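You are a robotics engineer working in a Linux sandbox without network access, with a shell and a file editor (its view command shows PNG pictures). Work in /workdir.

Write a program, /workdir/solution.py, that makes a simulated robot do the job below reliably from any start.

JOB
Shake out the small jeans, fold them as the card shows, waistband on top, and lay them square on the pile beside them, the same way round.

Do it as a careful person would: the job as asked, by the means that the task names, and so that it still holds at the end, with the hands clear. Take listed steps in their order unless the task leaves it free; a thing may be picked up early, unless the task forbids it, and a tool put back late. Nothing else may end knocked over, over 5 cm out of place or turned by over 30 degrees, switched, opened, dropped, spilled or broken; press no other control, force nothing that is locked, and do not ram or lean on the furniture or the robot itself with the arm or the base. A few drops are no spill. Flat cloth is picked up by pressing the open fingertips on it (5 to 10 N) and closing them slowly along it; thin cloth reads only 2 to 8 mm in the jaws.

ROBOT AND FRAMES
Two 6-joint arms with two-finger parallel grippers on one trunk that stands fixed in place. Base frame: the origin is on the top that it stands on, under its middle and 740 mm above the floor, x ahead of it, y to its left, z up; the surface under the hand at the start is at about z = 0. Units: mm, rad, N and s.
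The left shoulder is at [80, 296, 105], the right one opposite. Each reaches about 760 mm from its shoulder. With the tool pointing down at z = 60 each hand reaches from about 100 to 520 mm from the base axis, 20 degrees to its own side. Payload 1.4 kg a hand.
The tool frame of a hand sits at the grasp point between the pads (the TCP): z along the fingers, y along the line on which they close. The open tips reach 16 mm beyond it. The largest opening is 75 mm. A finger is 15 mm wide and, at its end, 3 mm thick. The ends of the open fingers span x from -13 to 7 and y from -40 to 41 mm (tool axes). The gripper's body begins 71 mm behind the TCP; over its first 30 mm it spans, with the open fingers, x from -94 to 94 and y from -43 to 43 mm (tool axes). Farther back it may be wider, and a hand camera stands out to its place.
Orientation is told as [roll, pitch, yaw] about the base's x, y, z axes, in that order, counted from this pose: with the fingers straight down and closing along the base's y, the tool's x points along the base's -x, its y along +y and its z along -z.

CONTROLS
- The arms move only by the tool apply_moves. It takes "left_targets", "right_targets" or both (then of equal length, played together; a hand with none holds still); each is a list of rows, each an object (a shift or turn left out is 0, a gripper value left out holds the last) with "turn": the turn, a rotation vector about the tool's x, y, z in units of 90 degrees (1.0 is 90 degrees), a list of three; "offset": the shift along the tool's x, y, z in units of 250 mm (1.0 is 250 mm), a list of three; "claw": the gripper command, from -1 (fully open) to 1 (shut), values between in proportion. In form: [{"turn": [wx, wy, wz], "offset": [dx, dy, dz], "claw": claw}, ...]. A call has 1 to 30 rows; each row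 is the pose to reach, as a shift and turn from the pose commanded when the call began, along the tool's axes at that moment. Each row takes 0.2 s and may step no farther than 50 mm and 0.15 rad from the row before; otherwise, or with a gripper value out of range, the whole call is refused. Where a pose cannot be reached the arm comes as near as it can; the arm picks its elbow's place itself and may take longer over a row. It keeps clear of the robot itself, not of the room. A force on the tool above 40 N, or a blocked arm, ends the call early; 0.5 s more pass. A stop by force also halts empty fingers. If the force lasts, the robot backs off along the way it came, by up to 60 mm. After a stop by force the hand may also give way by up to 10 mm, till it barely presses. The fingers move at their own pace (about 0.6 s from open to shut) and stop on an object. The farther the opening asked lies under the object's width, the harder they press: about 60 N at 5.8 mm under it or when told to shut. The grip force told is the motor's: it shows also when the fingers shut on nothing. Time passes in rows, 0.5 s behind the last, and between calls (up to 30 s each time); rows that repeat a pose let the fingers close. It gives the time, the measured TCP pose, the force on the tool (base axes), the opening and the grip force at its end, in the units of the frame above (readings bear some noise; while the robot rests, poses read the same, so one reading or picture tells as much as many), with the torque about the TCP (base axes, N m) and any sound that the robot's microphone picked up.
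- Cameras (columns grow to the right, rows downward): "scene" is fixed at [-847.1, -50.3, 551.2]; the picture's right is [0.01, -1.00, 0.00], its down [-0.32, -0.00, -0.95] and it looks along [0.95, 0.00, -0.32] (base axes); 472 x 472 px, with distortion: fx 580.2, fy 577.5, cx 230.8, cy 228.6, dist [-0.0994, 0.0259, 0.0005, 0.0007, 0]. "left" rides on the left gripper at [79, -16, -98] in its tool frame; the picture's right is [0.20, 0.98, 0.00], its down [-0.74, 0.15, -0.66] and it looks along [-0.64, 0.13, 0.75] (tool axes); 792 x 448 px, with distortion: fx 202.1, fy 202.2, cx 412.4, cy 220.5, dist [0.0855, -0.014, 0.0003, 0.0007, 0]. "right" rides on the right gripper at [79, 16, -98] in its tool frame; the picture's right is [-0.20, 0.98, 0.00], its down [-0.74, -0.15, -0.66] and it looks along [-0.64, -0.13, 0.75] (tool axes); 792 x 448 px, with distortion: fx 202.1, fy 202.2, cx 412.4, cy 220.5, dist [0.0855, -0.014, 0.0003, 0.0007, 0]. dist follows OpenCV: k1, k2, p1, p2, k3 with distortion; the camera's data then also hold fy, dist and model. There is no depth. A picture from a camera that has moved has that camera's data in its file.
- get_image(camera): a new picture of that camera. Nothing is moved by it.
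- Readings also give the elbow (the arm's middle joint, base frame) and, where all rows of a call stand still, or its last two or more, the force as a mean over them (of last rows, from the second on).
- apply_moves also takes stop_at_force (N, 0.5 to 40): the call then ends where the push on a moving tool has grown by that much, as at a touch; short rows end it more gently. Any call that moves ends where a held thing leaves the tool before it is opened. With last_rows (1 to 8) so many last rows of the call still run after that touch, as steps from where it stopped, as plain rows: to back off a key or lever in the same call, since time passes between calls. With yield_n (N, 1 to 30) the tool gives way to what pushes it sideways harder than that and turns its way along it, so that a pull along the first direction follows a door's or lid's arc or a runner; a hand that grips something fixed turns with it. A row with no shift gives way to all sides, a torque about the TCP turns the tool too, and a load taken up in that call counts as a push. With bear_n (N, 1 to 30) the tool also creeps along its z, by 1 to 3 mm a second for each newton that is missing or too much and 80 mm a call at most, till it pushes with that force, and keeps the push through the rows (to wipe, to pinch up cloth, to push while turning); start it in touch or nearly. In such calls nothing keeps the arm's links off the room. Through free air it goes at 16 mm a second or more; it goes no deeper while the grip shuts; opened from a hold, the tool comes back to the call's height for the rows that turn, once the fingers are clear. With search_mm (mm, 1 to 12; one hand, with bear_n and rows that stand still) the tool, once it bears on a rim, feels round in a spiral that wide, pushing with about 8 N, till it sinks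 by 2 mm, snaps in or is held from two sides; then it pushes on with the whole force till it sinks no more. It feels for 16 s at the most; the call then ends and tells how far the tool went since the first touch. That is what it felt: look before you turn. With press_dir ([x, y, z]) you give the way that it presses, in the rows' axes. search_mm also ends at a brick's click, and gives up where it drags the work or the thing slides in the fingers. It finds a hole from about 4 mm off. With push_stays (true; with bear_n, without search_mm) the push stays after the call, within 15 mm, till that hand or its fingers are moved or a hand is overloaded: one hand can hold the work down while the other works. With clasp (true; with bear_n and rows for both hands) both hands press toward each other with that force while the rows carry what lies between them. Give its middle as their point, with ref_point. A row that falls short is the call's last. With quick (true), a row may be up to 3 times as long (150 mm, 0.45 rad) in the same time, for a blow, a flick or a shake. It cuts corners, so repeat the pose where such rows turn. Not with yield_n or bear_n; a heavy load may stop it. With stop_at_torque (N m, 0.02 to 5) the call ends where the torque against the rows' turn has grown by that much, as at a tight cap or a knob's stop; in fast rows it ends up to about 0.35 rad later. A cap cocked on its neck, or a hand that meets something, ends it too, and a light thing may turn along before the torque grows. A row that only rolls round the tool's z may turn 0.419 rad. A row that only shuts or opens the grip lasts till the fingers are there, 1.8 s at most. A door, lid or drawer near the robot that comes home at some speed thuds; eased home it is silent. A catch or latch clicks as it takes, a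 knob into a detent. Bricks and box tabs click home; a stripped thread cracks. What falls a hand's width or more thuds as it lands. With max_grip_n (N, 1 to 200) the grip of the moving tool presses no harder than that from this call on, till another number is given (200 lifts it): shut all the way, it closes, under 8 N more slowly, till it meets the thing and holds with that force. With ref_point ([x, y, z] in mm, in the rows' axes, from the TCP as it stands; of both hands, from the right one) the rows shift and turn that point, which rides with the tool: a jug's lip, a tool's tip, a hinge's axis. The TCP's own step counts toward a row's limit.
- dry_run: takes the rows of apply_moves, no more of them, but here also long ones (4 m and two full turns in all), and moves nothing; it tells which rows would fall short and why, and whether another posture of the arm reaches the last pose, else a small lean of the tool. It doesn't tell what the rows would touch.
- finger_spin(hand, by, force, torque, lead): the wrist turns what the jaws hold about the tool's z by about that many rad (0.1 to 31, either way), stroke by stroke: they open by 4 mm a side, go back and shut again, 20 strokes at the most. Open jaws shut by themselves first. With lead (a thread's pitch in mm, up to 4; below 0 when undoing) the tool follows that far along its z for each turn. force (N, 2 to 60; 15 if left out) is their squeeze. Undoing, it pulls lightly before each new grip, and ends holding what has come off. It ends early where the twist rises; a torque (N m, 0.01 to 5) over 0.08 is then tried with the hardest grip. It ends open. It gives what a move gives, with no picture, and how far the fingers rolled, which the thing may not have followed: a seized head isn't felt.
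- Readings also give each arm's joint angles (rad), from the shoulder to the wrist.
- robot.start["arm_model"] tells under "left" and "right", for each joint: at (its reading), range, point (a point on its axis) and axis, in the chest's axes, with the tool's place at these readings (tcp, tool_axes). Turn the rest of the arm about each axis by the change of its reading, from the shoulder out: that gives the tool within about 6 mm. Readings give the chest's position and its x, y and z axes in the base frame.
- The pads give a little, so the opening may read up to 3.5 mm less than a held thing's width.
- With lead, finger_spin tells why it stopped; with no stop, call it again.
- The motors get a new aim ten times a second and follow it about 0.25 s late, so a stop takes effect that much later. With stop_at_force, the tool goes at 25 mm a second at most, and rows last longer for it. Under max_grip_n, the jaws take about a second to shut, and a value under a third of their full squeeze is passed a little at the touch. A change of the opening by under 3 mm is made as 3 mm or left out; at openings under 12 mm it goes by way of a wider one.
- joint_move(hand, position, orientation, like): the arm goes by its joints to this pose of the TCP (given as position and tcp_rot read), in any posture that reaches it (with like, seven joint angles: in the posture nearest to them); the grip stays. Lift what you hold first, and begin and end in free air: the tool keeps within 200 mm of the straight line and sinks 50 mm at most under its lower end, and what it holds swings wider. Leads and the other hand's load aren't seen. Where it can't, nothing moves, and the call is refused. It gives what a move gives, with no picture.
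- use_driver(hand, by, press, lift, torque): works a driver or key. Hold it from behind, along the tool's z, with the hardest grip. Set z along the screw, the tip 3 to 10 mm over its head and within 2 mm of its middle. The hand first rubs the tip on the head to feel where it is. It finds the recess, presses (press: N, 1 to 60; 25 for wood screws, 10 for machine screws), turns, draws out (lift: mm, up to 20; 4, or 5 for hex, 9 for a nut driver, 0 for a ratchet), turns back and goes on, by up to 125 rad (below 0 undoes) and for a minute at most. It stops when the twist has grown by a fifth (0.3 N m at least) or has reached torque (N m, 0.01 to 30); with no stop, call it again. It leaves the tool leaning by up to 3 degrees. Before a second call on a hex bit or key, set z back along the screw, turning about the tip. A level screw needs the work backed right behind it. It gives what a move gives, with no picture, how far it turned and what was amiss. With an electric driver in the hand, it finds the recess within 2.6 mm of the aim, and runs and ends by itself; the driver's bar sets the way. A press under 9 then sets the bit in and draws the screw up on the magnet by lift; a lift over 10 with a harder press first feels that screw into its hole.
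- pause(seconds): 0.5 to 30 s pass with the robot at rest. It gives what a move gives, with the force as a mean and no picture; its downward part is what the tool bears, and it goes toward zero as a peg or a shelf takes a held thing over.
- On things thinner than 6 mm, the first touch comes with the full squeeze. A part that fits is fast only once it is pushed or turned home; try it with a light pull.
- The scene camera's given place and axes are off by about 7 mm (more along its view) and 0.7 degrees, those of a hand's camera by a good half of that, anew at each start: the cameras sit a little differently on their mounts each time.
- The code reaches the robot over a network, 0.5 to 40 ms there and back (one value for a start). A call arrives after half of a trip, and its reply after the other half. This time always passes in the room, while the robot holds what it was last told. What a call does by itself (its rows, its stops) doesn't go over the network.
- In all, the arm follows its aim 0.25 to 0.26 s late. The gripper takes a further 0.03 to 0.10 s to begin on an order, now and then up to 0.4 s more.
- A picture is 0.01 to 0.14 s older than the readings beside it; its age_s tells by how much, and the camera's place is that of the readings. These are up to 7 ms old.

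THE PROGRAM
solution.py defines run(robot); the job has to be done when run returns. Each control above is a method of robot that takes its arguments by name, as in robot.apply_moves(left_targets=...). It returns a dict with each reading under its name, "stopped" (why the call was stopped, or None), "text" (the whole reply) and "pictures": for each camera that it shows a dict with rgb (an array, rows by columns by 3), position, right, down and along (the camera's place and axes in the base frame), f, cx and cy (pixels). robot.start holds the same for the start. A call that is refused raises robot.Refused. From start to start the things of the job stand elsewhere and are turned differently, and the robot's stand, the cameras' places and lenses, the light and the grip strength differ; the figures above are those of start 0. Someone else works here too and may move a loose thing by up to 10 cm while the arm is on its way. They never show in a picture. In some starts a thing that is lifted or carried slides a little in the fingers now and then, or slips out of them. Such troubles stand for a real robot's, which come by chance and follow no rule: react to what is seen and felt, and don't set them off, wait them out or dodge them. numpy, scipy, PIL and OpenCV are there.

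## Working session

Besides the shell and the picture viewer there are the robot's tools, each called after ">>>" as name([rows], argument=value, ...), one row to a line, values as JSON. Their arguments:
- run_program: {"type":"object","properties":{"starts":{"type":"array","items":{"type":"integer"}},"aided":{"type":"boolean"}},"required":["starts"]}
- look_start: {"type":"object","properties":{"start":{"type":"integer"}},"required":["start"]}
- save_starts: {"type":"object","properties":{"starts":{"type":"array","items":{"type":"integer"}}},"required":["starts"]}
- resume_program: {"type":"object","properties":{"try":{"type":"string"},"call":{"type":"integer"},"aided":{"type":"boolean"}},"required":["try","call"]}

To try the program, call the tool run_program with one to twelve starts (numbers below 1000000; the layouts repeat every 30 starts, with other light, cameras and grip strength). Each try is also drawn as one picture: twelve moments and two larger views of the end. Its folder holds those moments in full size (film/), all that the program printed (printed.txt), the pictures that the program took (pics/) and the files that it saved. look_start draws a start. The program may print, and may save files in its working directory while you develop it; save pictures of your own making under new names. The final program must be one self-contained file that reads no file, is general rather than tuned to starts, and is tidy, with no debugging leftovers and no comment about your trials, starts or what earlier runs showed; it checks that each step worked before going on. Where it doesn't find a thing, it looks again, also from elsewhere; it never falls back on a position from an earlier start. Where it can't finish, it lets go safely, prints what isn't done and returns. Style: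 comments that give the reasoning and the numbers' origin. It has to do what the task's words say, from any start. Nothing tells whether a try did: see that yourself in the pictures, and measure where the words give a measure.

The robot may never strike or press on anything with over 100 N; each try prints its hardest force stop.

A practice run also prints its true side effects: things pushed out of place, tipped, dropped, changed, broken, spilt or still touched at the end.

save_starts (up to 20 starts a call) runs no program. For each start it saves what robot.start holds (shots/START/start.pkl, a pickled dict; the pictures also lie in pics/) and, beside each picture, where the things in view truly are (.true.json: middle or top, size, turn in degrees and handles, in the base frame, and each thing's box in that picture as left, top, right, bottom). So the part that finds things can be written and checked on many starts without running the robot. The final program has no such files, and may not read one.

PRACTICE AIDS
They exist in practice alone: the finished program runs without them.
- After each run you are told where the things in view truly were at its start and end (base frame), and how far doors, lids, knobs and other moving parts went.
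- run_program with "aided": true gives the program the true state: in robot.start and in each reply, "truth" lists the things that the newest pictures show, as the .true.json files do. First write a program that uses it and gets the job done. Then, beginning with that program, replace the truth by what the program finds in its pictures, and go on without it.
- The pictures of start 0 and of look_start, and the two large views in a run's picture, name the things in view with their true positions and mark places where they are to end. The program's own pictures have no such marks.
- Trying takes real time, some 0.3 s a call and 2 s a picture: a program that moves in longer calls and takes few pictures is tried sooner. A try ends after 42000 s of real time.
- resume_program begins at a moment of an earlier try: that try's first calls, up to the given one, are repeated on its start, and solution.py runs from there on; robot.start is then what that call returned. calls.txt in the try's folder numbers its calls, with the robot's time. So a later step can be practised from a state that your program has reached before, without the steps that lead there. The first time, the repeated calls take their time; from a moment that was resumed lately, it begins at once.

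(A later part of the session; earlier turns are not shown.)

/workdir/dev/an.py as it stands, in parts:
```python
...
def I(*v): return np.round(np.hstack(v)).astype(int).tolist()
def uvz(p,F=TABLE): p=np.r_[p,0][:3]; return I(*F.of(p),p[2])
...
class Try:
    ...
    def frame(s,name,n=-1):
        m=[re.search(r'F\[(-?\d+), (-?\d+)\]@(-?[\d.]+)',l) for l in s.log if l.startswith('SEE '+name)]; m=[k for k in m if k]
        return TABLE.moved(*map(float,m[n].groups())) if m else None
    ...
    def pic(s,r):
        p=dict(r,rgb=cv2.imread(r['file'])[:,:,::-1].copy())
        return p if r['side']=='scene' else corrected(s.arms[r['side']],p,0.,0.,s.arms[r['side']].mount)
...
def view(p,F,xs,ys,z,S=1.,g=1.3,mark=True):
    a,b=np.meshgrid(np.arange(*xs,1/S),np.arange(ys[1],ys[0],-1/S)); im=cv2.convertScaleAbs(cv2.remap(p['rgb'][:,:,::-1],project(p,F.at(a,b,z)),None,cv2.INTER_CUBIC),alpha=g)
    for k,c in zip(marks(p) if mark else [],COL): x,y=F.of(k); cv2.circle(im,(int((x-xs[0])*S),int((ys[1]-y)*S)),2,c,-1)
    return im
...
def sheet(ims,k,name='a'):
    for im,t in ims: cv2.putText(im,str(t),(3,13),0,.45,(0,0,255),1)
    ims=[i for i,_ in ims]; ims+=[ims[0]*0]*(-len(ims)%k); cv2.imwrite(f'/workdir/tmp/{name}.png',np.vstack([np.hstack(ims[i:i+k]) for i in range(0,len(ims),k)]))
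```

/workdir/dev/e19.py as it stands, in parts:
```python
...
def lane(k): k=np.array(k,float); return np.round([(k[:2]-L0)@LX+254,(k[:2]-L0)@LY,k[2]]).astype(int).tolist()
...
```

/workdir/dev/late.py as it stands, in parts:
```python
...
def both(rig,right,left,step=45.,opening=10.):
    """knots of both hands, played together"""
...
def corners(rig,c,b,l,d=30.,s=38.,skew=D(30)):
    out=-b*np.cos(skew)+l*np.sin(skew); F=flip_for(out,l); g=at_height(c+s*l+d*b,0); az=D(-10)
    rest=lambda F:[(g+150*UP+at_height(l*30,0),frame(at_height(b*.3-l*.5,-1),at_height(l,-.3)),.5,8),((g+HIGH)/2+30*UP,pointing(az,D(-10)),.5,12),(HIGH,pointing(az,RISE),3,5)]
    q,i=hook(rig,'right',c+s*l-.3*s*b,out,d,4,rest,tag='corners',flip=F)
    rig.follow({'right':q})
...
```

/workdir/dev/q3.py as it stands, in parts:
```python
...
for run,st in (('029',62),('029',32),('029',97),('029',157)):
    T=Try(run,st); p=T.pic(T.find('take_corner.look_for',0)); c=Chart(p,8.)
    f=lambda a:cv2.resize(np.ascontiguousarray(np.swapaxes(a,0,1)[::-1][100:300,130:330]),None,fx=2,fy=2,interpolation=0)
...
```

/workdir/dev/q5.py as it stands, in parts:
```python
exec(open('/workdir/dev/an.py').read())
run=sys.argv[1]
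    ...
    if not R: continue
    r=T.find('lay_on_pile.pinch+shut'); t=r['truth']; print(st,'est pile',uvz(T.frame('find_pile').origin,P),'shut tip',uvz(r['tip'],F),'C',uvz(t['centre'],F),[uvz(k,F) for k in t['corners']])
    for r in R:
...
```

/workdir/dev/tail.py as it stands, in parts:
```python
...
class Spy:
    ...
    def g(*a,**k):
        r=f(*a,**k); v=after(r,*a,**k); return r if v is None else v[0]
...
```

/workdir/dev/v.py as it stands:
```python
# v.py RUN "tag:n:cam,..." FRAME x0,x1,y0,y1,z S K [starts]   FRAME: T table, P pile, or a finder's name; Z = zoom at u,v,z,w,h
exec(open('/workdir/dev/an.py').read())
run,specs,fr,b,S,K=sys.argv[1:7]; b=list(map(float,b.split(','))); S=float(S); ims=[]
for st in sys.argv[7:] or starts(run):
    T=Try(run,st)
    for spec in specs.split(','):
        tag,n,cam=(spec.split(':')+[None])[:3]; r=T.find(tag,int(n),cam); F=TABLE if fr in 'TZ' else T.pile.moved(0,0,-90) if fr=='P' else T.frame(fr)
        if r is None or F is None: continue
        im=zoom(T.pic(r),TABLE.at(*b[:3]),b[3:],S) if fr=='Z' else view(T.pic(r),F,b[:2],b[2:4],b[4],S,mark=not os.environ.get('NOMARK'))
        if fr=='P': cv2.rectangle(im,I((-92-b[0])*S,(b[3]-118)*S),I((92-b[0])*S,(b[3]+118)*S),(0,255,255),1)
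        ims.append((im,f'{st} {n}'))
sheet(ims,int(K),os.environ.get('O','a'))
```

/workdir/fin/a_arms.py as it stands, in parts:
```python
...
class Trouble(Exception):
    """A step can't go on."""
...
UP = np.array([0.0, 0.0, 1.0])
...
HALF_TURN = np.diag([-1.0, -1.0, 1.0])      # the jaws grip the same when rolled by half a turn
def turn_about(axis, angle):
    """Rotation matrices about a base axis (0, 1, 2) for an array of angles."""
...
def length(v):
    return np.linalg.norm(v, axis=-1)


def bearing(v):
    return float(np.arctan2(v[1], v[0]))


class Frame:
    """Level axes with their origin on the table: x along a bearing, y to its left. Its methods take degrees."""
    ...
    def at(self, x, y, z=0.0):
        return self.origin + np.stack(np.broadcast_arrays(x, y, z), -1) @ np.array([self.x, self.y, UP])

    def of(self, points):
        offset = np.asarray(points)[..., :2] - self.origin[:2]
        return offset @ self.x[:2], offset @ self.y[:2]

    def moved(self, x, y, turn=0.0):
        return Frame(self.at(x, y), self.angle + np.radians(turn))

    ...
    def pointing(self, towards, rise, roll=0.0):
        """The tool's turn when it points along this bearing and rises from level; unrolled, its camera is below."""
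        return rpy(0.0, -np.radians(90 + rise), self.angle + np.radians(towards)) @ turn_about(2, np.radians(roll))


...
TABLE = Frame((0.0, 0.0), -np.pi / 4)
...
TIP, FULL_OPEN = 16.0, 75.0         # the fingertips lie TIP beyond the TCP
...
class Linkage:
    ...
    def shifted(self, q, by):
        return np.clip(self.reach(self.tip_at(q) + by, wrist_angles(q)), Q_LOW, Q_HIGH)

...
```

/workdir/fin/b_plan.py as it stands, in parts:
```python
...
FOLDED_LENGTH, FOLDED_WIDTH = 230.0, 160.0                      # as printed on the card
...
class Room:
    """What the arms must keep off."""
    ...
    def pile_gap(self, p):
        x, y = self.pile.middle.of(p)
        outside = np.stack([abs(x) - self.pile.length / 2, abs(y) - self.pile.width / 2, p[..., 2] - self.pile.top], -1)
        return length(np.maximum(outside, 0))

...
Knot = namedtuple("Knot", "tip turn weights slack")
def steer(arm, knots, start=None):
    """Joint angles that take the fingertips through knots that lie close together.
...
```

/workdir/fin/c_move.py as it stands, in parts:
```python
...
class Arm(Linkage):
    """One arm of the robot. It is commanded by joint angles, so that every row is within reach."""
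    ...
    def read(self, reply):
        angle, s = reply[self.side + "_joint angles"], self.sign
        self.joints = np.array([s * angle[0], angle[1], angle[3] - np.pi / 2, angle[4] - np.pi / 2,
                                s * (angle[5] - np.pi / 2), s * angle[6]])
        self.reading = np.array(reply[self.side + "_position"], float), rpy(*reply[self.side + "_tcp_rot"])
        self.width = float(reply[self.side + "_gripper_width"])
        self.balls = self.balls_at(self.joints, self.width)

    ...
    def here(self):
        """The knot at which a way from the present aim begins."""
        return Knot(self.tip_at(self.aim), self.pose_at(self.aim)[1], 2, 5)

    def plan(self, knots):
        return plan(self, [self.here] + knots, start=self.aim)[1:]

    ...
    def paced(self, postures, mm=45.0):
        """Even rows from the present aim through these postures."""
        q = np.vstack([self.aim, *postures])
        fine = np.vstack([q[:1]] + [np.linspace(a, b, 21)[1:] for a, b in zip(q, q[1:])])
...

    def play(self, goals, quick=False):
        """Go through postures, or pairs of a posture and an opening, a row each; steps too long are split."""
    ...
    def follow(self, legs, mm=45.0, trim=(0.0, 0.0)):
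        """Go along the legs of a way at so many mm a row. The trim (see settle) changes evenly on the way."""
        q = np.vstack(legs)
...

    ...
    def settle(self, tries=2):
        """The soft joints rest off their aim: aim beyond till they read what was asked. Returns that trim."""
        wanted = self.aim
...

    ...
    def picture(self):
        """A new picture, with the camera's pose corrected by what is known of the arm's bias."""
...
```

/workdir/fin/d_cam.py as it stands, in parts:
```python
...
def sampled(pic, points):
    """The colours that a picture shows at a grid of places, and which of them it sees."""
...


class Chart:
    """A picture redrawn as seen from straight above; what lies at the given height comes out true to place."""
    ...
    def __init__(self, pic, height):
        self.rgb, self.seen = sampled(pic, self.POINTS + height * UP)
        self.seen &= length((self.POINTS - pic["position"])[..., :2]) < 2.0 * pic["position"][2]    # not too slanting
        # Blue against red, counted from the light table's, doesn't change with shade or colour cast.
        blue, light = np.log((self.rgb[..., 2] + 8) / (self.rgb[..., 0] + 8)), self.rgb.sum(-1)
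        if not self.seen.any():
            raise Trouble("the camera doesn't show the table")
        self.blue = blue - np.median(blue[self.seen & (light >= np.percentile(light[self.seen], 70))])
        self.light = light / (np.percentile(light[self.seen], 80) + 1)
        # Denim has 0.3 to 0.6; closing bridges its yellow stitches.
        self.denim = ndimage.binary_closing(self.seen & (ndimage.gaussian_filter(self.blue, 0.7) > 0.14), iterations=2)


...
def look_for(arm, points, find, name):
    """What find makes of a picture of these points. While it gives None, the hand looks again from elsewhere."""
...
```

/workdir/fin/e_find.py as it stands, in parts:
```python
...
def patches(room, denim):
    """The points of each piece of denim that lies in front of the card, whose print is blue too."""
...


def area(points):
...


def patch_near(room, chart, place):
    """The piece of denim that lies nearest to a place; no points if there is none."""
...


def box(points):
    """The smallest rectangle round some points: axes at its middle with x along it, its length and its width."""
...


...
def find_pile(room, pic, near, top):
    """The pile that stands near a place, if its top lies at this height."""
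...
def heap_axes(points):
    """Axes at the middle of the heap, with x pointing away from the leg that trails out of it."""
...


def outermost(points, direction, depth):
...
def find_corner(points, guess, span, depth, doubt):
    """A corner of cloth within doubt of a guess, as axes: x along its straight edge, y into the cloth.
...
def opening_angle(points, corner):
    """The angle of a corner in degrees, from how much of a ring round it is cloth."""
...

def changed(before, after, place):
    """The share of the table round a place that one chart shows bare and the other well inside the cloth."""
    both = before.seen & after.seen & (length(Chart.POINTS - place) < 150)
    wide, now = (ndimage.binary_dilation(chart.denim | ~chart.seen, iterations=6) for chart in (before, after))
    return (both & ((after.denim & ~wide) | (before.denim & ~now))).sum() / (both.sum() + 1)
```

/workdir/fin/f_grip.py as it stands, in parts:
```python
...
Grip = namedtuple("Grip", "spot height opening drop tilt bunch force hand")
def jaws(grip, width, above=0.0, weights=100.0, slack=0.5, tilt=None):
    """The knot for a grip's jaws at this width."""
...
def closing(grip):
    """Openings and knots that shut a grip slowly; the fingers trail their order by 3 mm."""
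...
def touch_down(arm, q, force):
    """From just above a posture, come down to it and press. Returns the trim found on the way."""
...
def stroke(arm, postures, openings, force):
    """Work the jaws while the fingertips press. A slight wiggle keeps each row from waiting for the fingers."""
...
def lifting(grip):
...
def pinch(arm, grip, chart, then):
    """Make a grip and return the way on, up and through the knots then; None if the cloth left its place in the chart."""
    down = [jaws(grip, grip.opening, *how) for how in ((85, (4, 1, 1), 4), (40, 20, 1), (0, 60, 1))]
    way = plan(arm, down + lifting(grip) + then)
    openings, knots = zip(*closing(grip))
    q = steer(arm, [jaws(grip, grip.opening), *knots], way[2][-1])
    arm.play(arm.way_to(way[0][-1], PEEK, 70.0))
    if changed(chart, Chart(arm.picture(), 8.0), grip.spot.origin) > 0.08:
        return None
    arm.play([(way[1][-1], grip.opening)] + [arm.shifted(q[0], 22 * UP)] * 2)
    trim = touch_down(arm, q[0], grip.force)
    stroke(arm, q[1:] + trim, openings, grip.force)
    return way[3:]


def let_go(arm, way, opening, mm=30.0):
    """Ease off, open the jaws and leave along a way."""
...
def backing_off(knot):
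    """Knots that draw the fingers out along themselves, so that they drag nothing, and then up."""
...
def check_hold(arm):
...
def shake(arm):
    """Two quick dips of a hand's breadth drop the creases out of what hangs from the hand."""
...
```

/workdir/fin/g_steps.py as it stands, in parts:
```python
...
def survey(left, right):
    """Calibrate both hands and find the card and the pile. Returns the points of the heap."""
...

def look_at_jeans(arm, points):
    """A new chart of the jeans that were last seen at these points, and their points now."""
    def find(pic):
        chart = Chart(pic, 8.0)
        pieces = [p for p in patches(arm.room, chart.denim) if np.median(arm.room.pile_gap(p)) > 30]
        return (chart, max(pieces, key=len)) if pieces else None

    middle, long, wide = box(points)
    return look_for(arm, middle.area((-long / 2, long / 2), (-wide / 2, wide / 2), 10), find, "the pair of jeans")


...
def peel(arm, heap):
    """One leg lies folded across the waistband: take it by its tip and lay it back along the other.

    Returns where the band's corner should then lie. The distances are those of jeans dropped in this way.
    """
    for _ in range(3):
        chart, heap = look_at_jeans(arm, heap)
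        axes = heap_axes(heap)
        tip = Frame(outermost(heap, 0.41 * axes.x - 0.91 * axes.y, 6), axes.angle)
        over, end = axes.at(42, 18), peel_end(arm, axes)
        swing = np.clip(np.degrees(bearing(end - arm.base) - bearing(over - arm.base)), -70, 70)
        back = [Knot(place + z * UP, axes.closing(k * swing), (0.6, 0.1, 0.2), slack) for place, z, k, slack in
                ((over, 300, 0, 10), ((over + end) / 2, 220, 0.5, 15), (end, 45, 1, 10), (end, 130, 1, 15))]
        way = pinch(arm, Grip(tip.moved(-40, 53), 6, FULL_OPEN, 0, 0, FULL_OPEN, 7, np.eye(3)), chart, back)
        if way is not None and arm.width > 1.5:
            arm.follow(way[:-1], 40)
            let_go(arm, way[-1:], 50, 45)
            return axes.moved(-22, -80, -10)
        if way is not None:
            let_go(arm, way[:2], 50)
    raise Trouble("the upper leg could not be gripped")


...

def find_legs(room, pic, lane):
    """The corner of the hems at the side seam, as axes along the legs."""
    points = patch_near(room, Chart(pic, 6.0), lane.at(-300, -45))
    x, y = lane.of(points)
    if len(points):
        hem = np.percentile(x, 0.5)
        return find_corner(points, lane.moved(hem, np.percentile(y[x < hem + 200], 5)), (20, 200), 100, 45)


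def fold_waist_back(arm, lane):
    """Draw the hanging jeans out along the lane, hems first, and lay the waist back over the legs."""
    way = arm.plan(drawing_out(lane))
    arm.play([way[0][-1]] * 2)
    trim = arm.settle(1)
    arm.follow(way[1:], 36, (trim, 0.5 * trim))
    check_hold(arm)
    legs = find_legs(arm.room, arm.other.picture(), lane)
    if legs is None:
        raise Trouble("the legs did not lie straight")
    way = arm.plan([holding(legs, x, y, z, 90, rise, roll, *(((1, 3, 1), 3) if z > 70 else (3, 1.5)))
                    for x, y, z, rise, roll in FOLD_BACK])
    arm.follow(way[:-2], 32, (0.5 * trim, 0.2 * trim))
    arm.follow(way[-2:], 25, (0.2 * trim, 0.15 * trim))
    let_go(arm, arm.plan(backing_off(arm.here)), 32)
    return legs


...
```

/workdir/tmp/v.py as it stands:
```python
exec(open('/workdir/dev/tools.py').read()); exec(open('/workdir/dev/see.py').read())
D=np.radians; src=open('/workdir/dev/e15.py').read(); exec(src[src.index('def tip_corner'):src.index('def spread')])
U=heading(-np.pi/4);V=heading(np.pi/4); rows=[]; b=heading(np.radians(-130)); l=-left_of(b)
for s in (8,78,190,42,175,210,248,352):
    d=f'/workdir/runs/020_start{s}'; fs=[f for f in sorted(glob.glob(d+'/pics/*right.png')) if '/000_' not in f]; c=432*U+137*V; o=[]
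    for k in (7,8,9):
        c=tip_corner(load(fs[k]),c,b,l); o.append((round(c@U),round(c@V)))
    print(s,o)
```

View /workdir/tmp/a.png

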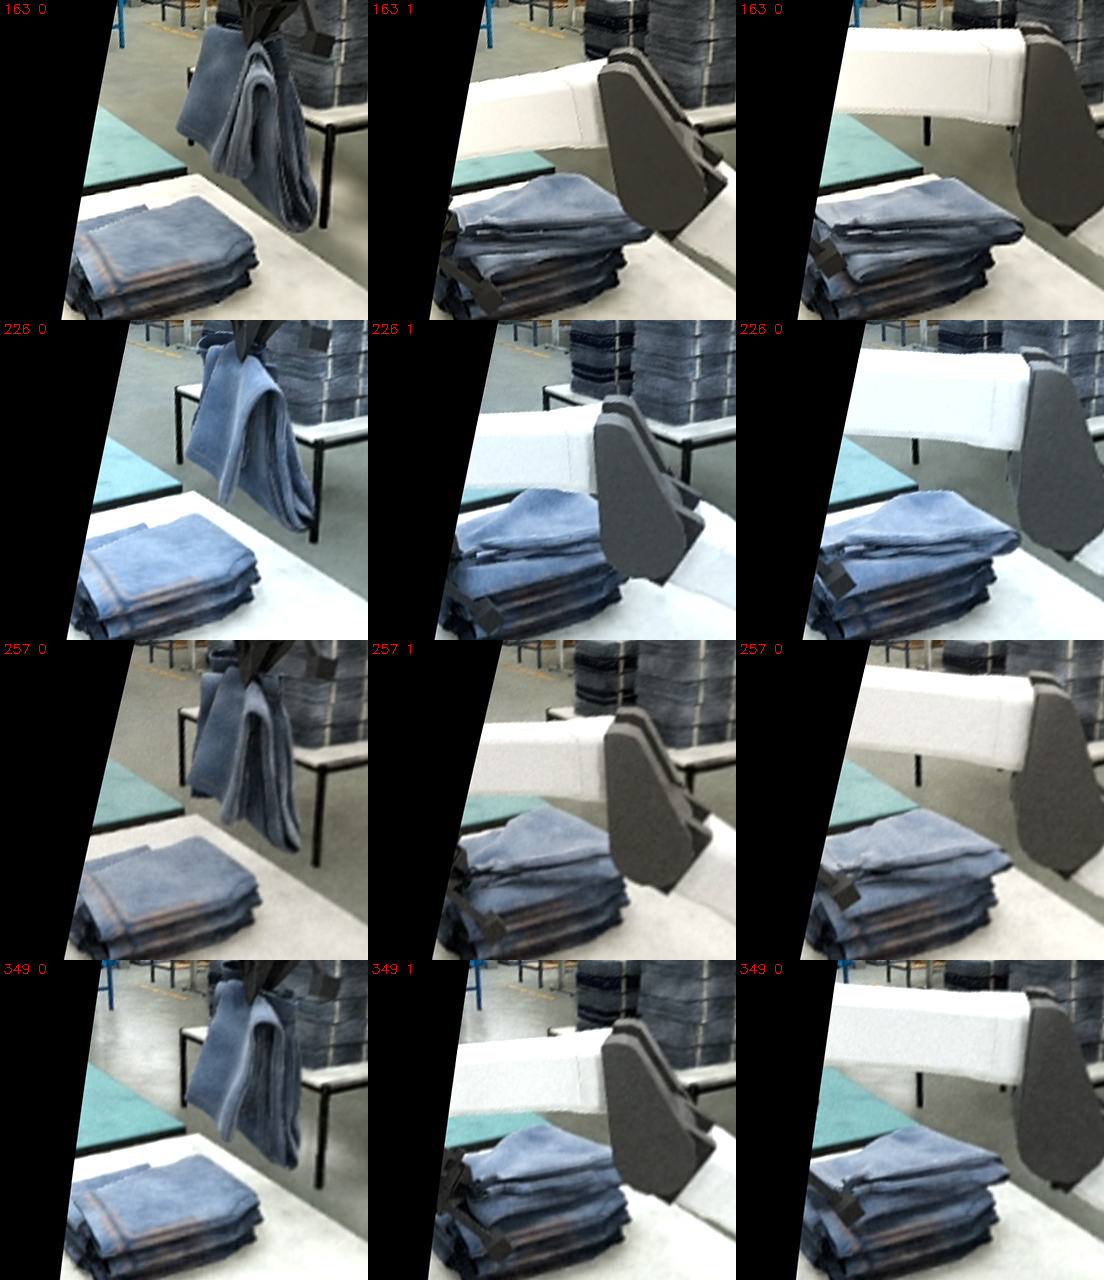

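```bash
cd /workdir && cp fin/g_steps.py dev/g_steps_v1.txt && python3 - <<'E'
s=open('fin/g_steps.py').read()
head=s[:s.index('def look_at_jeans')]
body='''def look_at_jeans(arm, points, height, read):
    """A new chart of the jeans that were last seen at these points, their points now, and what read makes of both."""
    def find(pic):
        chart = Chart(pic, height)
        pieces = [p for p in patches(arm.room, chart.denim) if np.median(arm.room.pile_gap(p)) > 30]
        found = read(chart, max(pieces, key=len)) if pieces else None
        return found and (chart, max(pieces, key=len), found)

    middle, long, wide = box(points)
    return look_for(arm, middle.area((-long / 2, long / 2), (-wide / 2, wide / 2), 10), find, "the pair of jeans")


# ------------------------------------------------------------------ step 2: shaking out
def work_axes(room):
    """The table's axes, shifted to the left where the pile stands too near: the folding needs the table up to x = 590."""
    return TABLE.moved(min(TABLE.of(room.pile.middle.origin)[0] - 690, 0), 0)


def hanging(room, x, y, z, towards, rise, weights=(3, 1, 1), slack=6):
    """A knot for the hand that holds one corner of the band, with the jaws one over the other."""
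    return Knot(work_axes(room).at(x, y, z), TABLE.pointing(towards, rise, 90), weights, slack)


ALOFT = (140, 85, 670, 95, 10, 2)       # by a corner, the jeans hang 625 mm long, and the arm sags 25 mm


def peel(arm, heap):
    """One leg lies folded across the waistband: take it by its tip and lay it back, away from the band.

    Returns where the band's corner should then lie. The distances are those of jeans dropped in this way.
    """
    for _ in range(3):
        chart, heap, axes = look_at_jeans(arm, heap, 8.0, lambda chart, points: heap_axes(points))
        tip = Frame(outermost(heap, 0.41 * axes.x - 0.91 * axes.y, 6), axes.angle)
        # The leg reaches 265 mm from the heap's middle. It goes along the other leg, or else to the left of the arm's base.
        ends = [axes.moved(0, 0, angle).at(265, 0) for angle in range(165, 0, -3)]
        over, end = axes.at(42, 18), max(ends, key=lambda place: min(length(place - arm.base), 170))
        swing = np.clip(np.degrees(bearing(end - arm.base) - bearing(over - arm.base)), -70, 70)
        back = [Knot(place + z * UP, axes.closing(k * swing), (0.6, 0.1, 0.2), slack) for place, z, k, slack in
                ((over, 300, 0, 10), ((over + end) / 2, 220, 0.5, 15), (end, 45, 1, 10), (end, 130, 1, 15))]
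        way = pinch(arm, Grip(tip.moved(-40, 53), 6, FULL_OPEN, 0, 0, FULL_OPEN, 7, np.eye(3)), chart, back)
        if way is not None and arm.width > 1.5:
            arm.follow(way[:-1], 40)
            let_go(arm, way[-1:], 50, 45)
            return axes.moved(-22, -80, -10)
        if way is not None:
            let_go(arm, way[:2], 50)
    raise Trouble("the upper leg could not be gripped")


def take_corner(arm, corner):
    """Nip the waistband's free corner, where it is folded at the side seam, and hang the jeans from it."""
    def find(pic):
        chart = Chart(pic, 8.0)
        found = find_corner(patch_near(room, chart, corner.origin), corner, (15, 85), 15, 35)
        return found and (chart, found)

    room = arm.room
    aloft = hanging(room, *ALOFT)
    for bite in (18, 21, 24):       # a deeper bite holds more surely, but puckers the band
        chart, corner = look_for(arm, corner.area((-40, 180), (-30, 90), 5), find, "the waistband")
        turn = np.degrees(corner.angle - TABLE.angle)
        up = [hanging(room, *work_axes(room).of(corner.origin + k * (aloft.tip - corner.origin)), z, towards, rise, 0.4, 11)
              for k, z, towards, rise in ((0.25, 178, turn, -65), (0.65, 455, (turn + 95) / 2, -15))]
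        way = pinch(arm, Grip(corner.moved(bite, 14, 180), 4, bite + 24, 1.5, 15, 5.6, 6, HALF_TURN), chart, up + [aloft])
        if way is not None and arm.width > 1.5:
            return arm.follow(way)
        if way is not None:
            let_go(arm, way[:2], 40)
    raise Trouble("the waistband could not be gripped")


# ------------------------------------------------------------------ step 3: leg on leg
# Two ways to lay the waist out, as knots (see hanging). The jeans are drawn along the table till the band's lower corner,
# 200 mm under the hand, meets it; the hand then draws the band towards the robot, so that this corner trails out flat.
LAYS = [[(220, 115, 480, 110, -10), (380, 130, 350, 110, -45), (520, 130, 235, 120, -70), (505, 20, 170, 120, -70),
         (480, -80, 110, 105, -60), (470, -170, 35, 90, -50)],
        [(200, 105, 480, 60, -10), (350, 120, 340, 50, -50), (480, 135, 200, 60, -80), (430, 40, 150, 70, -75),
         (420, -70, 110, 80, -60), (470, -170, 35, 90, -50)]]
BACK_ALOFT = [(430, -20, 250, 90, -50, 0.5, 10), (300, 60, 480, 85, -10, 0.5, 10), ALOFT]


def free_corner(room, pic):
    """The band's far corner after a lay, unless it is tucked under: then the outline is blunt there."""
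    axes = work_axes(room)
    points = patch_near(room, Chart(pic, 9.0), axes.at(350, 0))
    points = points[(axes.of(points)[0] > 330) & (room.pile_gap(points) > 15)]
    if len(points):
        corner = outermost(points, axes.moved(0, 0, 45).x, 2)
        return corner if opening_angle(points, corner) < 118 else None


def spread(arm, lay):
    """Shake the jeans and lay their waist out flat, keeping hold. Returns the place of the band's other corner."""
    room = arm.room
    shake(arm)
    way = arm.plan([hanging(room, *k, 0.5, 11) for k in lay[:2]] + [hanging(room, *k) for k in lay[2:-1]]
                   + [hanging(room, *lay[-1], (10, 2, 2), 3)])
    arm.follow(way[:3], 38)
    arm.follow(way[3:], 32)
    check_hold(arm)
    return free_corner(room, arm.other.picture())


def join_corners(arm, corner):
    """Lay the held corner on the other one and grip both. Tells whether the jaws hold more than before.

    Let go, the fold would spring back. So one finger keeps it pinned while the other reaches past the lower corner.
    """
    def grip_at(place):
        return Grip(Frame(place, bearing(place - start)).moved(-21, 13, 17), 8, 46, 6, 22, 11, 6, np.eye(3))

    def sighted(place):
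        chart = Chart(arm.picture(), 9.0)
        points = Chart.POINTS[ndimage.binary_opening(chart.denim & (chart.light > 0.2), iterations=2)]
        points, outward = points[length(points - place) < 55], grip_at(place).spot.moved(0, 0, -68).x
        return outermost(points, outward, 3) + 4 * outward if len(points) > 30 else place

    # As the band is folded over, the lower corner rolls outward by some 25 mm: look at it twice on the way.
    start, corner, single = arm.here.tip * [1, 1, 0], corner + TABLE.at(0, 25), arm.width
    for arc in (((0.15, 75, -25, (8, 0.3, 0.3), 5), (0.55, 105, 0, (8, 0.3, 0.3), 5)),
                ((0.8, 85, 0, (8, 0.3, 0.3), 4), (0.97, 55, 0, (20, 2, 2), 2))):
        spot = grip_at(corner).spot
        arm.follow(arm.plan([Knot(start + k * (spot.origin - start) + z * UP, spot.closing(-10 * (k < 0.7), -tilt), *how)
                             for k, z, tilt, *how in arc]), 30)
        corner = sighted(corner)
    grip = grip_at(corner)
    wide = np.r_[np.arange(16, grip.opening - 3, 9.0), grip.opening]
    reach = [(w, jaws(grip, w - 3, tilt=tilt)) for w, tilt in zip(wide, np.linspace(-3, -9, len(wide)))]
    reach += [(grip.opening, jaws(grip, grip.opening, tilt=tilt)) for tilt in (0, None)]
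    openings, knots = zip(*reach, *closing(grip))
    q = steer(arm, [jaws(grip, 4, tilt=0), *knots, *lifting(grip)], arm.aim)
    above = arm.shifted(q[0], 24 * UP)
    arm.play(arm.paced([above], 20) + [above])
    pressed = q[1:-2] + touch_down(arm, q[0], grip.force)
    stroke(arm, pressed[:len(reach)], openings, grip.force)
    stroke(arm, pressed[len(reach):], openings[len(reach):], grip.force)
    arm.follow([q[-2:]])
    check_hold(arm)
    return arm.width > single + 1.0


def halve(arm):
    """Fold the waist side seam on side seam; the hand ends up holding both corners of the band."""
    for lay in 3 * LAYS:
        corner = spread(arm, lay)
        if corner is not None and join_corners(arm, corner):
            return
        arm.follow(arm.plan([hanging(arm.room, *k) for k in BACK_ALOFT]))
    raise Trouble("the corners of the waistband could not be joined")


# ------------------------------------------------------------------ step 4: the first fold of three
def lane_in(room):
    """Axes for drawing the jeans out: from beside the mast, past the card, to where the fold will lie, short of the pile."""
    axes = work_axes(room)
    clear = -room.card.foot.of(axes.at(300, 0))[1]
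    start, band = axes.at(16, 150), axes.at(300, np.clip(clear - 100, 78, 111))
    return Frame(band, bearing(band - start)).moved(226, 0)


def holding(frame, x, y, z, towards, rise, roll=0, weights=(1, 3, 1), slack=3):
    """A knot for the hand that holds both corners."""
    return Knot(frame.at(x, y, z), frame.pointing(towards, rise, roll), weights, slack)


HOIST = [(-80, 0, 400, 75, -10, 0, 0.5, 12), (-200, 0, 620, 95, 22, 0, 0.5, 10), (-510, 0, 665, 180, 28)]
DRAG = [(-410, 0, 615, 170, 20), (-310, 0, 578, 160, 15), (-200, 0, 500, 130, 10), (-80, 0, 400, 90, 8),
        (20, 0, 305, 90, 5), (60, 0, 240, 90, 0)]
FOLD_BACK = [(515, 100, 175, 90, 0), (435, 100, 185, 90, 0, -10), (345, 105, 150, 90, -5, -45), (255, 110, 105, 90, -20, -75),
             (240, 110, 75, 90, -28, -90), (230, 70, 50, 90, -35, -90, 3, 1.5), (195, 45, 38, 90, -40, -90, 3, 1.5)]


def find_legs(room, pic, lane):
    """The corner of the hems at the side seam, as axes along the legs, and how wide both legs lie together."""
    points = patch_near(room, Chart(pic, 6.0), lane.at(-300, -45))
    x, y = lane.of(points)
    if len(points):
        hem = np.percentile(x, 0.5)
        legs = find_corner(points, lane.moved(hem, np.percentile(y[x < hem + 200], 5)), (20, 200), 100, 45)
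        if legs is not None:
            x, y = legs.of(points)
            return legs, np.ptp(np.percentile(y[x < 200], [0.3, 99.7]))
    return None, np.inf


def draw_out(arm, lane):
    """Hang the halved jeans, shake them, and draw them out along the lane, hems first, till leg lies on leg."""
    hoist = [holding(lane, *k) for k in HOIST]
    # The hand first leans away from the pile, so that the wrist unwinds the right way round.
    away = [Knot(arm.here.tip + TABLE.at(-30, -8, 100), TABLE.closing(95, -15) @ turn_about(1, np.radians(-27)), 0.5, 8)]
    for widest in (150, 150, 155, 160, 170):        # one leg is 120 mm wide at the knee
        arm.follow(arm.plan(away + hoist))
        shake(arm)
        way, away = arm.plan([holding(lane, *k) for k in DRAG]), []
        trim = arm.settle(1)
        arm.follow(way, 36, (trim, 0.5 * trim))
        check_hold(arm)
        legs, width = find_legs(arm.room, arm.other.picture(), lane)
        if width < widest:
            return legs, 0.5 * trim
    raise Trouble("the legs would not lie on each other")


def fold_waist_back(arm, legs, trim):
    """Lay the waist back over the legs and let go of it."""
    way = arm.plan([holding(legs, *k) for k in FOLD_BACK])
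    arm.follow(way[:-2], 32, (trim, 0.4 * trim))
    arm.follow(way[-2:], 25, (0.4 * trim, 0.3 * trim))
    check_hold(arm)
    let_go(arm, arm.plan(backing_off(arm.here)), 32)


# ------------------------------------------------------------------ step 5: the second fold, onto the pile
LEAN = 42
BITE = 33
ONTO_PILE = [(-215, 245, 0), (-200, 185, 15), (-138, 135, 25), (-63, 95, 40), (-18, 55, 55), (0, 22, 60)]


def look_at_pile(arm):
    room = arm.room
    pile = room.pile
    return look_for(arm, pile.middle.area((-150, 150), (-125, 125), pile.top),
                    lambda pic: find_pile(room, pic, pile.middle.origin, pile.top), "the pile")


def lay_on_pile(arm, legs):
    """Pinch the band with the legs under it, and lay the packet on the pile, fold first; the hems tuck under."""
    room = arm.room
    pile = room.pile = look_at_pile(arm)
    points, lean = legs.area((0, 420), (0, 170), 0), turn_about(1, np.radians(-LEAN))
    for bite in (BITE, BITE + 5, BITE + 10):
        chart, points, band = look_at_jeans(arm, points, 20.0, lambda chart, points: find_band(chart, points, legs.x))
        spot = band.moved(bite, 0, 180)
        end = pile.middle.moved((band.of(points)[0].max() - bite) / 2 + 8, 0)
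        turn = (np.degrees(end.angle - spot.angle) + 180) % 360 - 180
        knots = [Knot(spot.at(x, 0, z), spot.closing(k * turn, -tilt) @ lean, weights, 6) for x, z, k, tilt, weights in
                 ((-47, 130, 0, 20, (1, 4, 1)), (-142, 225, 0.15, 0, (1, 4, 1)), (-222, 325, 0.5, 0, (0.3, 2, 0.3)))]
        knots += [Knot(end.at(x, 0, pile.top + 8 + z), end.closing(0, -tilt) @ lean,
                       *(((1, 4, 1), 2) if z > 60 else (3, 1.5))) for x, z, tilt in ONTO_PILE]
        way = pinch(arm, Grip(spot, 20, FULL_OPEN, 12, 15, 22, 9, lean), chart, knots + backing_off(knots[-1]))
        if way is not None and arm.width > 9:
            arm.follow(way[:6], 32)
            check_hold(arm)
            trim = arm.settle(1)
            arm.follow(way[6:-3], 24, (trim, 0.3 * trim))
            return let_go(arm, way[-3:], 42, 25)
        if way is not None:
            let_go(arm, way[:2], 60)
    raise Trouble("the folded jeans could not be gripped")


def run(robot):
    room = Room()
    left, right = Arm(robot, room, "left"), Arm(robot, room, "right")
    left.other, right.other = right, left
    take_corner(right, peel(right, survey(left, right)))
    halve(right)
    legs, trim = draw_out(right, lane_in(room))
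    fold_waist_back(right, legs, trim)
    lay_on_pile(right, legs)
'''
open('fin/g_steps.py','w').write(head+body)
s=open('fin/e_find.py').read()
s=s.replace('''def changed(before, after, place):''','''def find_band(chart, points, towards_fold):
    """Axes where the edge of the band, laid back on the legs, crosses their middle line; x points at the fold."""
    middle, long, _ = box(points)
    middle = middle.moved(0, 0, 180 * (middle.x @ towards_fold < 0))
    near = length(Chart.POINTS - middle.origin) < 110
    cells, blue = Chart.POINTS[near], chart.blue[near]

    def blueness(line):
        x, y = line.of(cells)
        return blue[(abs(x) < 7) & (abs(y - 10) < 28)].mean()

    # Its two rows of yellow stitches, 20 mm inside the edge, make the least blue stripe across the cloth.
    lines = [middle.moved(x, 0, turn) for x in range(-50, 70, 2) for turn in range(-15, 16, 5)]
    scores = [blueness(line) for line in lines]
    if long < 2 * FOLDED_LENGTH and min(scores) < np.median(scores) - 0.05:
        return Frame(lines[np.argmin(scores)].origin, middle.angle).moved(-20, 0)


def changed(before, after, place):''')
open('fin/e_find.py','w').write(s)
s=open('fin/d_cam.py').read()
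s=s.replace("""        self.rgb, self.seen = sampled(pic, self.POINTS + height * UP)
""","""        self.height = height
        self.rgb, self.seen = sampled(pic, self.POINTS + height * UP)
""")
open('fin/d_cam.py','w').write(s)
s=open('fin/f_grip.py').read()
s=s.replace("Chart(arm.picture(), 8.0), grip.spot.origin) > 0.08","Chart(arm.picture(), chart.height), grip.spot.origin) > 0.08")
open('fin/f_grip.py','w').write(s)
E
cat > dev/q4.py <<'E'
exec(open('/workdir/dev/an.py').read())
ims=[]
for st in (34,129,163,226,257,296,349):
    T=Try('028',st); r=T.find('lay_on_pile.look_at_jeans',0); F=T.frame('find_legs'); p=T.pic(r); c=Chart(p,20.)
    pts=patch_near(T.room,c,F.at(200,80)); b=find_band(c,pts,F.x)
    print(st,uvz(b.origin,F),round(np.degrees(b.angle-F.angle)%360),I(box(pts)[1:]),'fold',I(b.of(pts)[0].max()),'chg',changed(c,Chart(T.pic(T.find('lay_on_pile.pinch',0)),20.),b.at(33,0)),find_legs(T.room,T.pic(T.find('fold_waist_back')),T.frame('lane_in'))[1])
    im=view(p,b,(-220,250),(-110,110),20,1.); cv2.drawMarker(im,(220,110),(0,0,255)); ims.append((im,st))
sheet(ims,3)
T=Try('029',62); c=Chart(T.pic(T.find('take_corner.look_for',0)),8.); g=T.frame('heap_axes').moved(-22,-80,-10); print(uvz(find_corner(patch_near(T.room,c,g.origin),g,(15,85),15,35).origin))
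E
python3 dev/q4.py
```

```text
34 [194, 82, 0] 6 [418, 167] fold [223] chg 0.030085281111813012 135.18895337354024
129 [196, 73, 0] 355 [415, 179] fold [223] chg 0.005947596849381128 138.69998984611362
163 [193, 79, 0] 357 [411, 171] fold [228] chg 0.0023958574851224977 148.21719280598288
226 [192, 80, 0] 358 [417, 175] fold [229] chg 0.005475015422578655 135.60507750791388
257 [186, 72, 0] 1 [397, 181] fold [213] chg 0.0022392834293026233 142.14944320509804
296 [189, 95, 0] 359 [418, 209] fold [225] chg 0.0 200.28728415863202
349 [186, 91, 0] 359 [410, 177] fold [229] chg 0.0168736303871439 134.18960452917003
[290, 90, 0]
```

View /workdir/tmp/a.png

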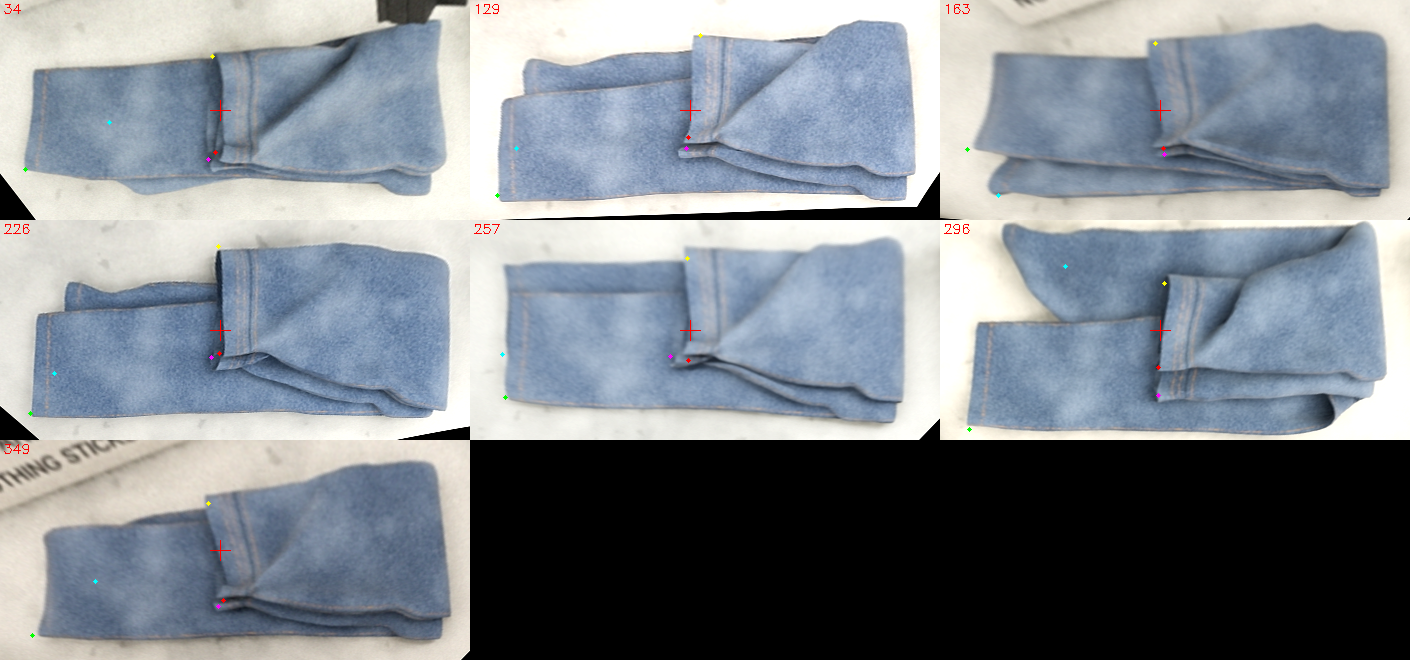

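```bash
cd /workdir && python3 dev/v.py 028 "run+hang:-1:scene" Z 20,150,330,340,760 0.9 5 34 129 163 226 257 296 329 349
```

```text
(no output)
```

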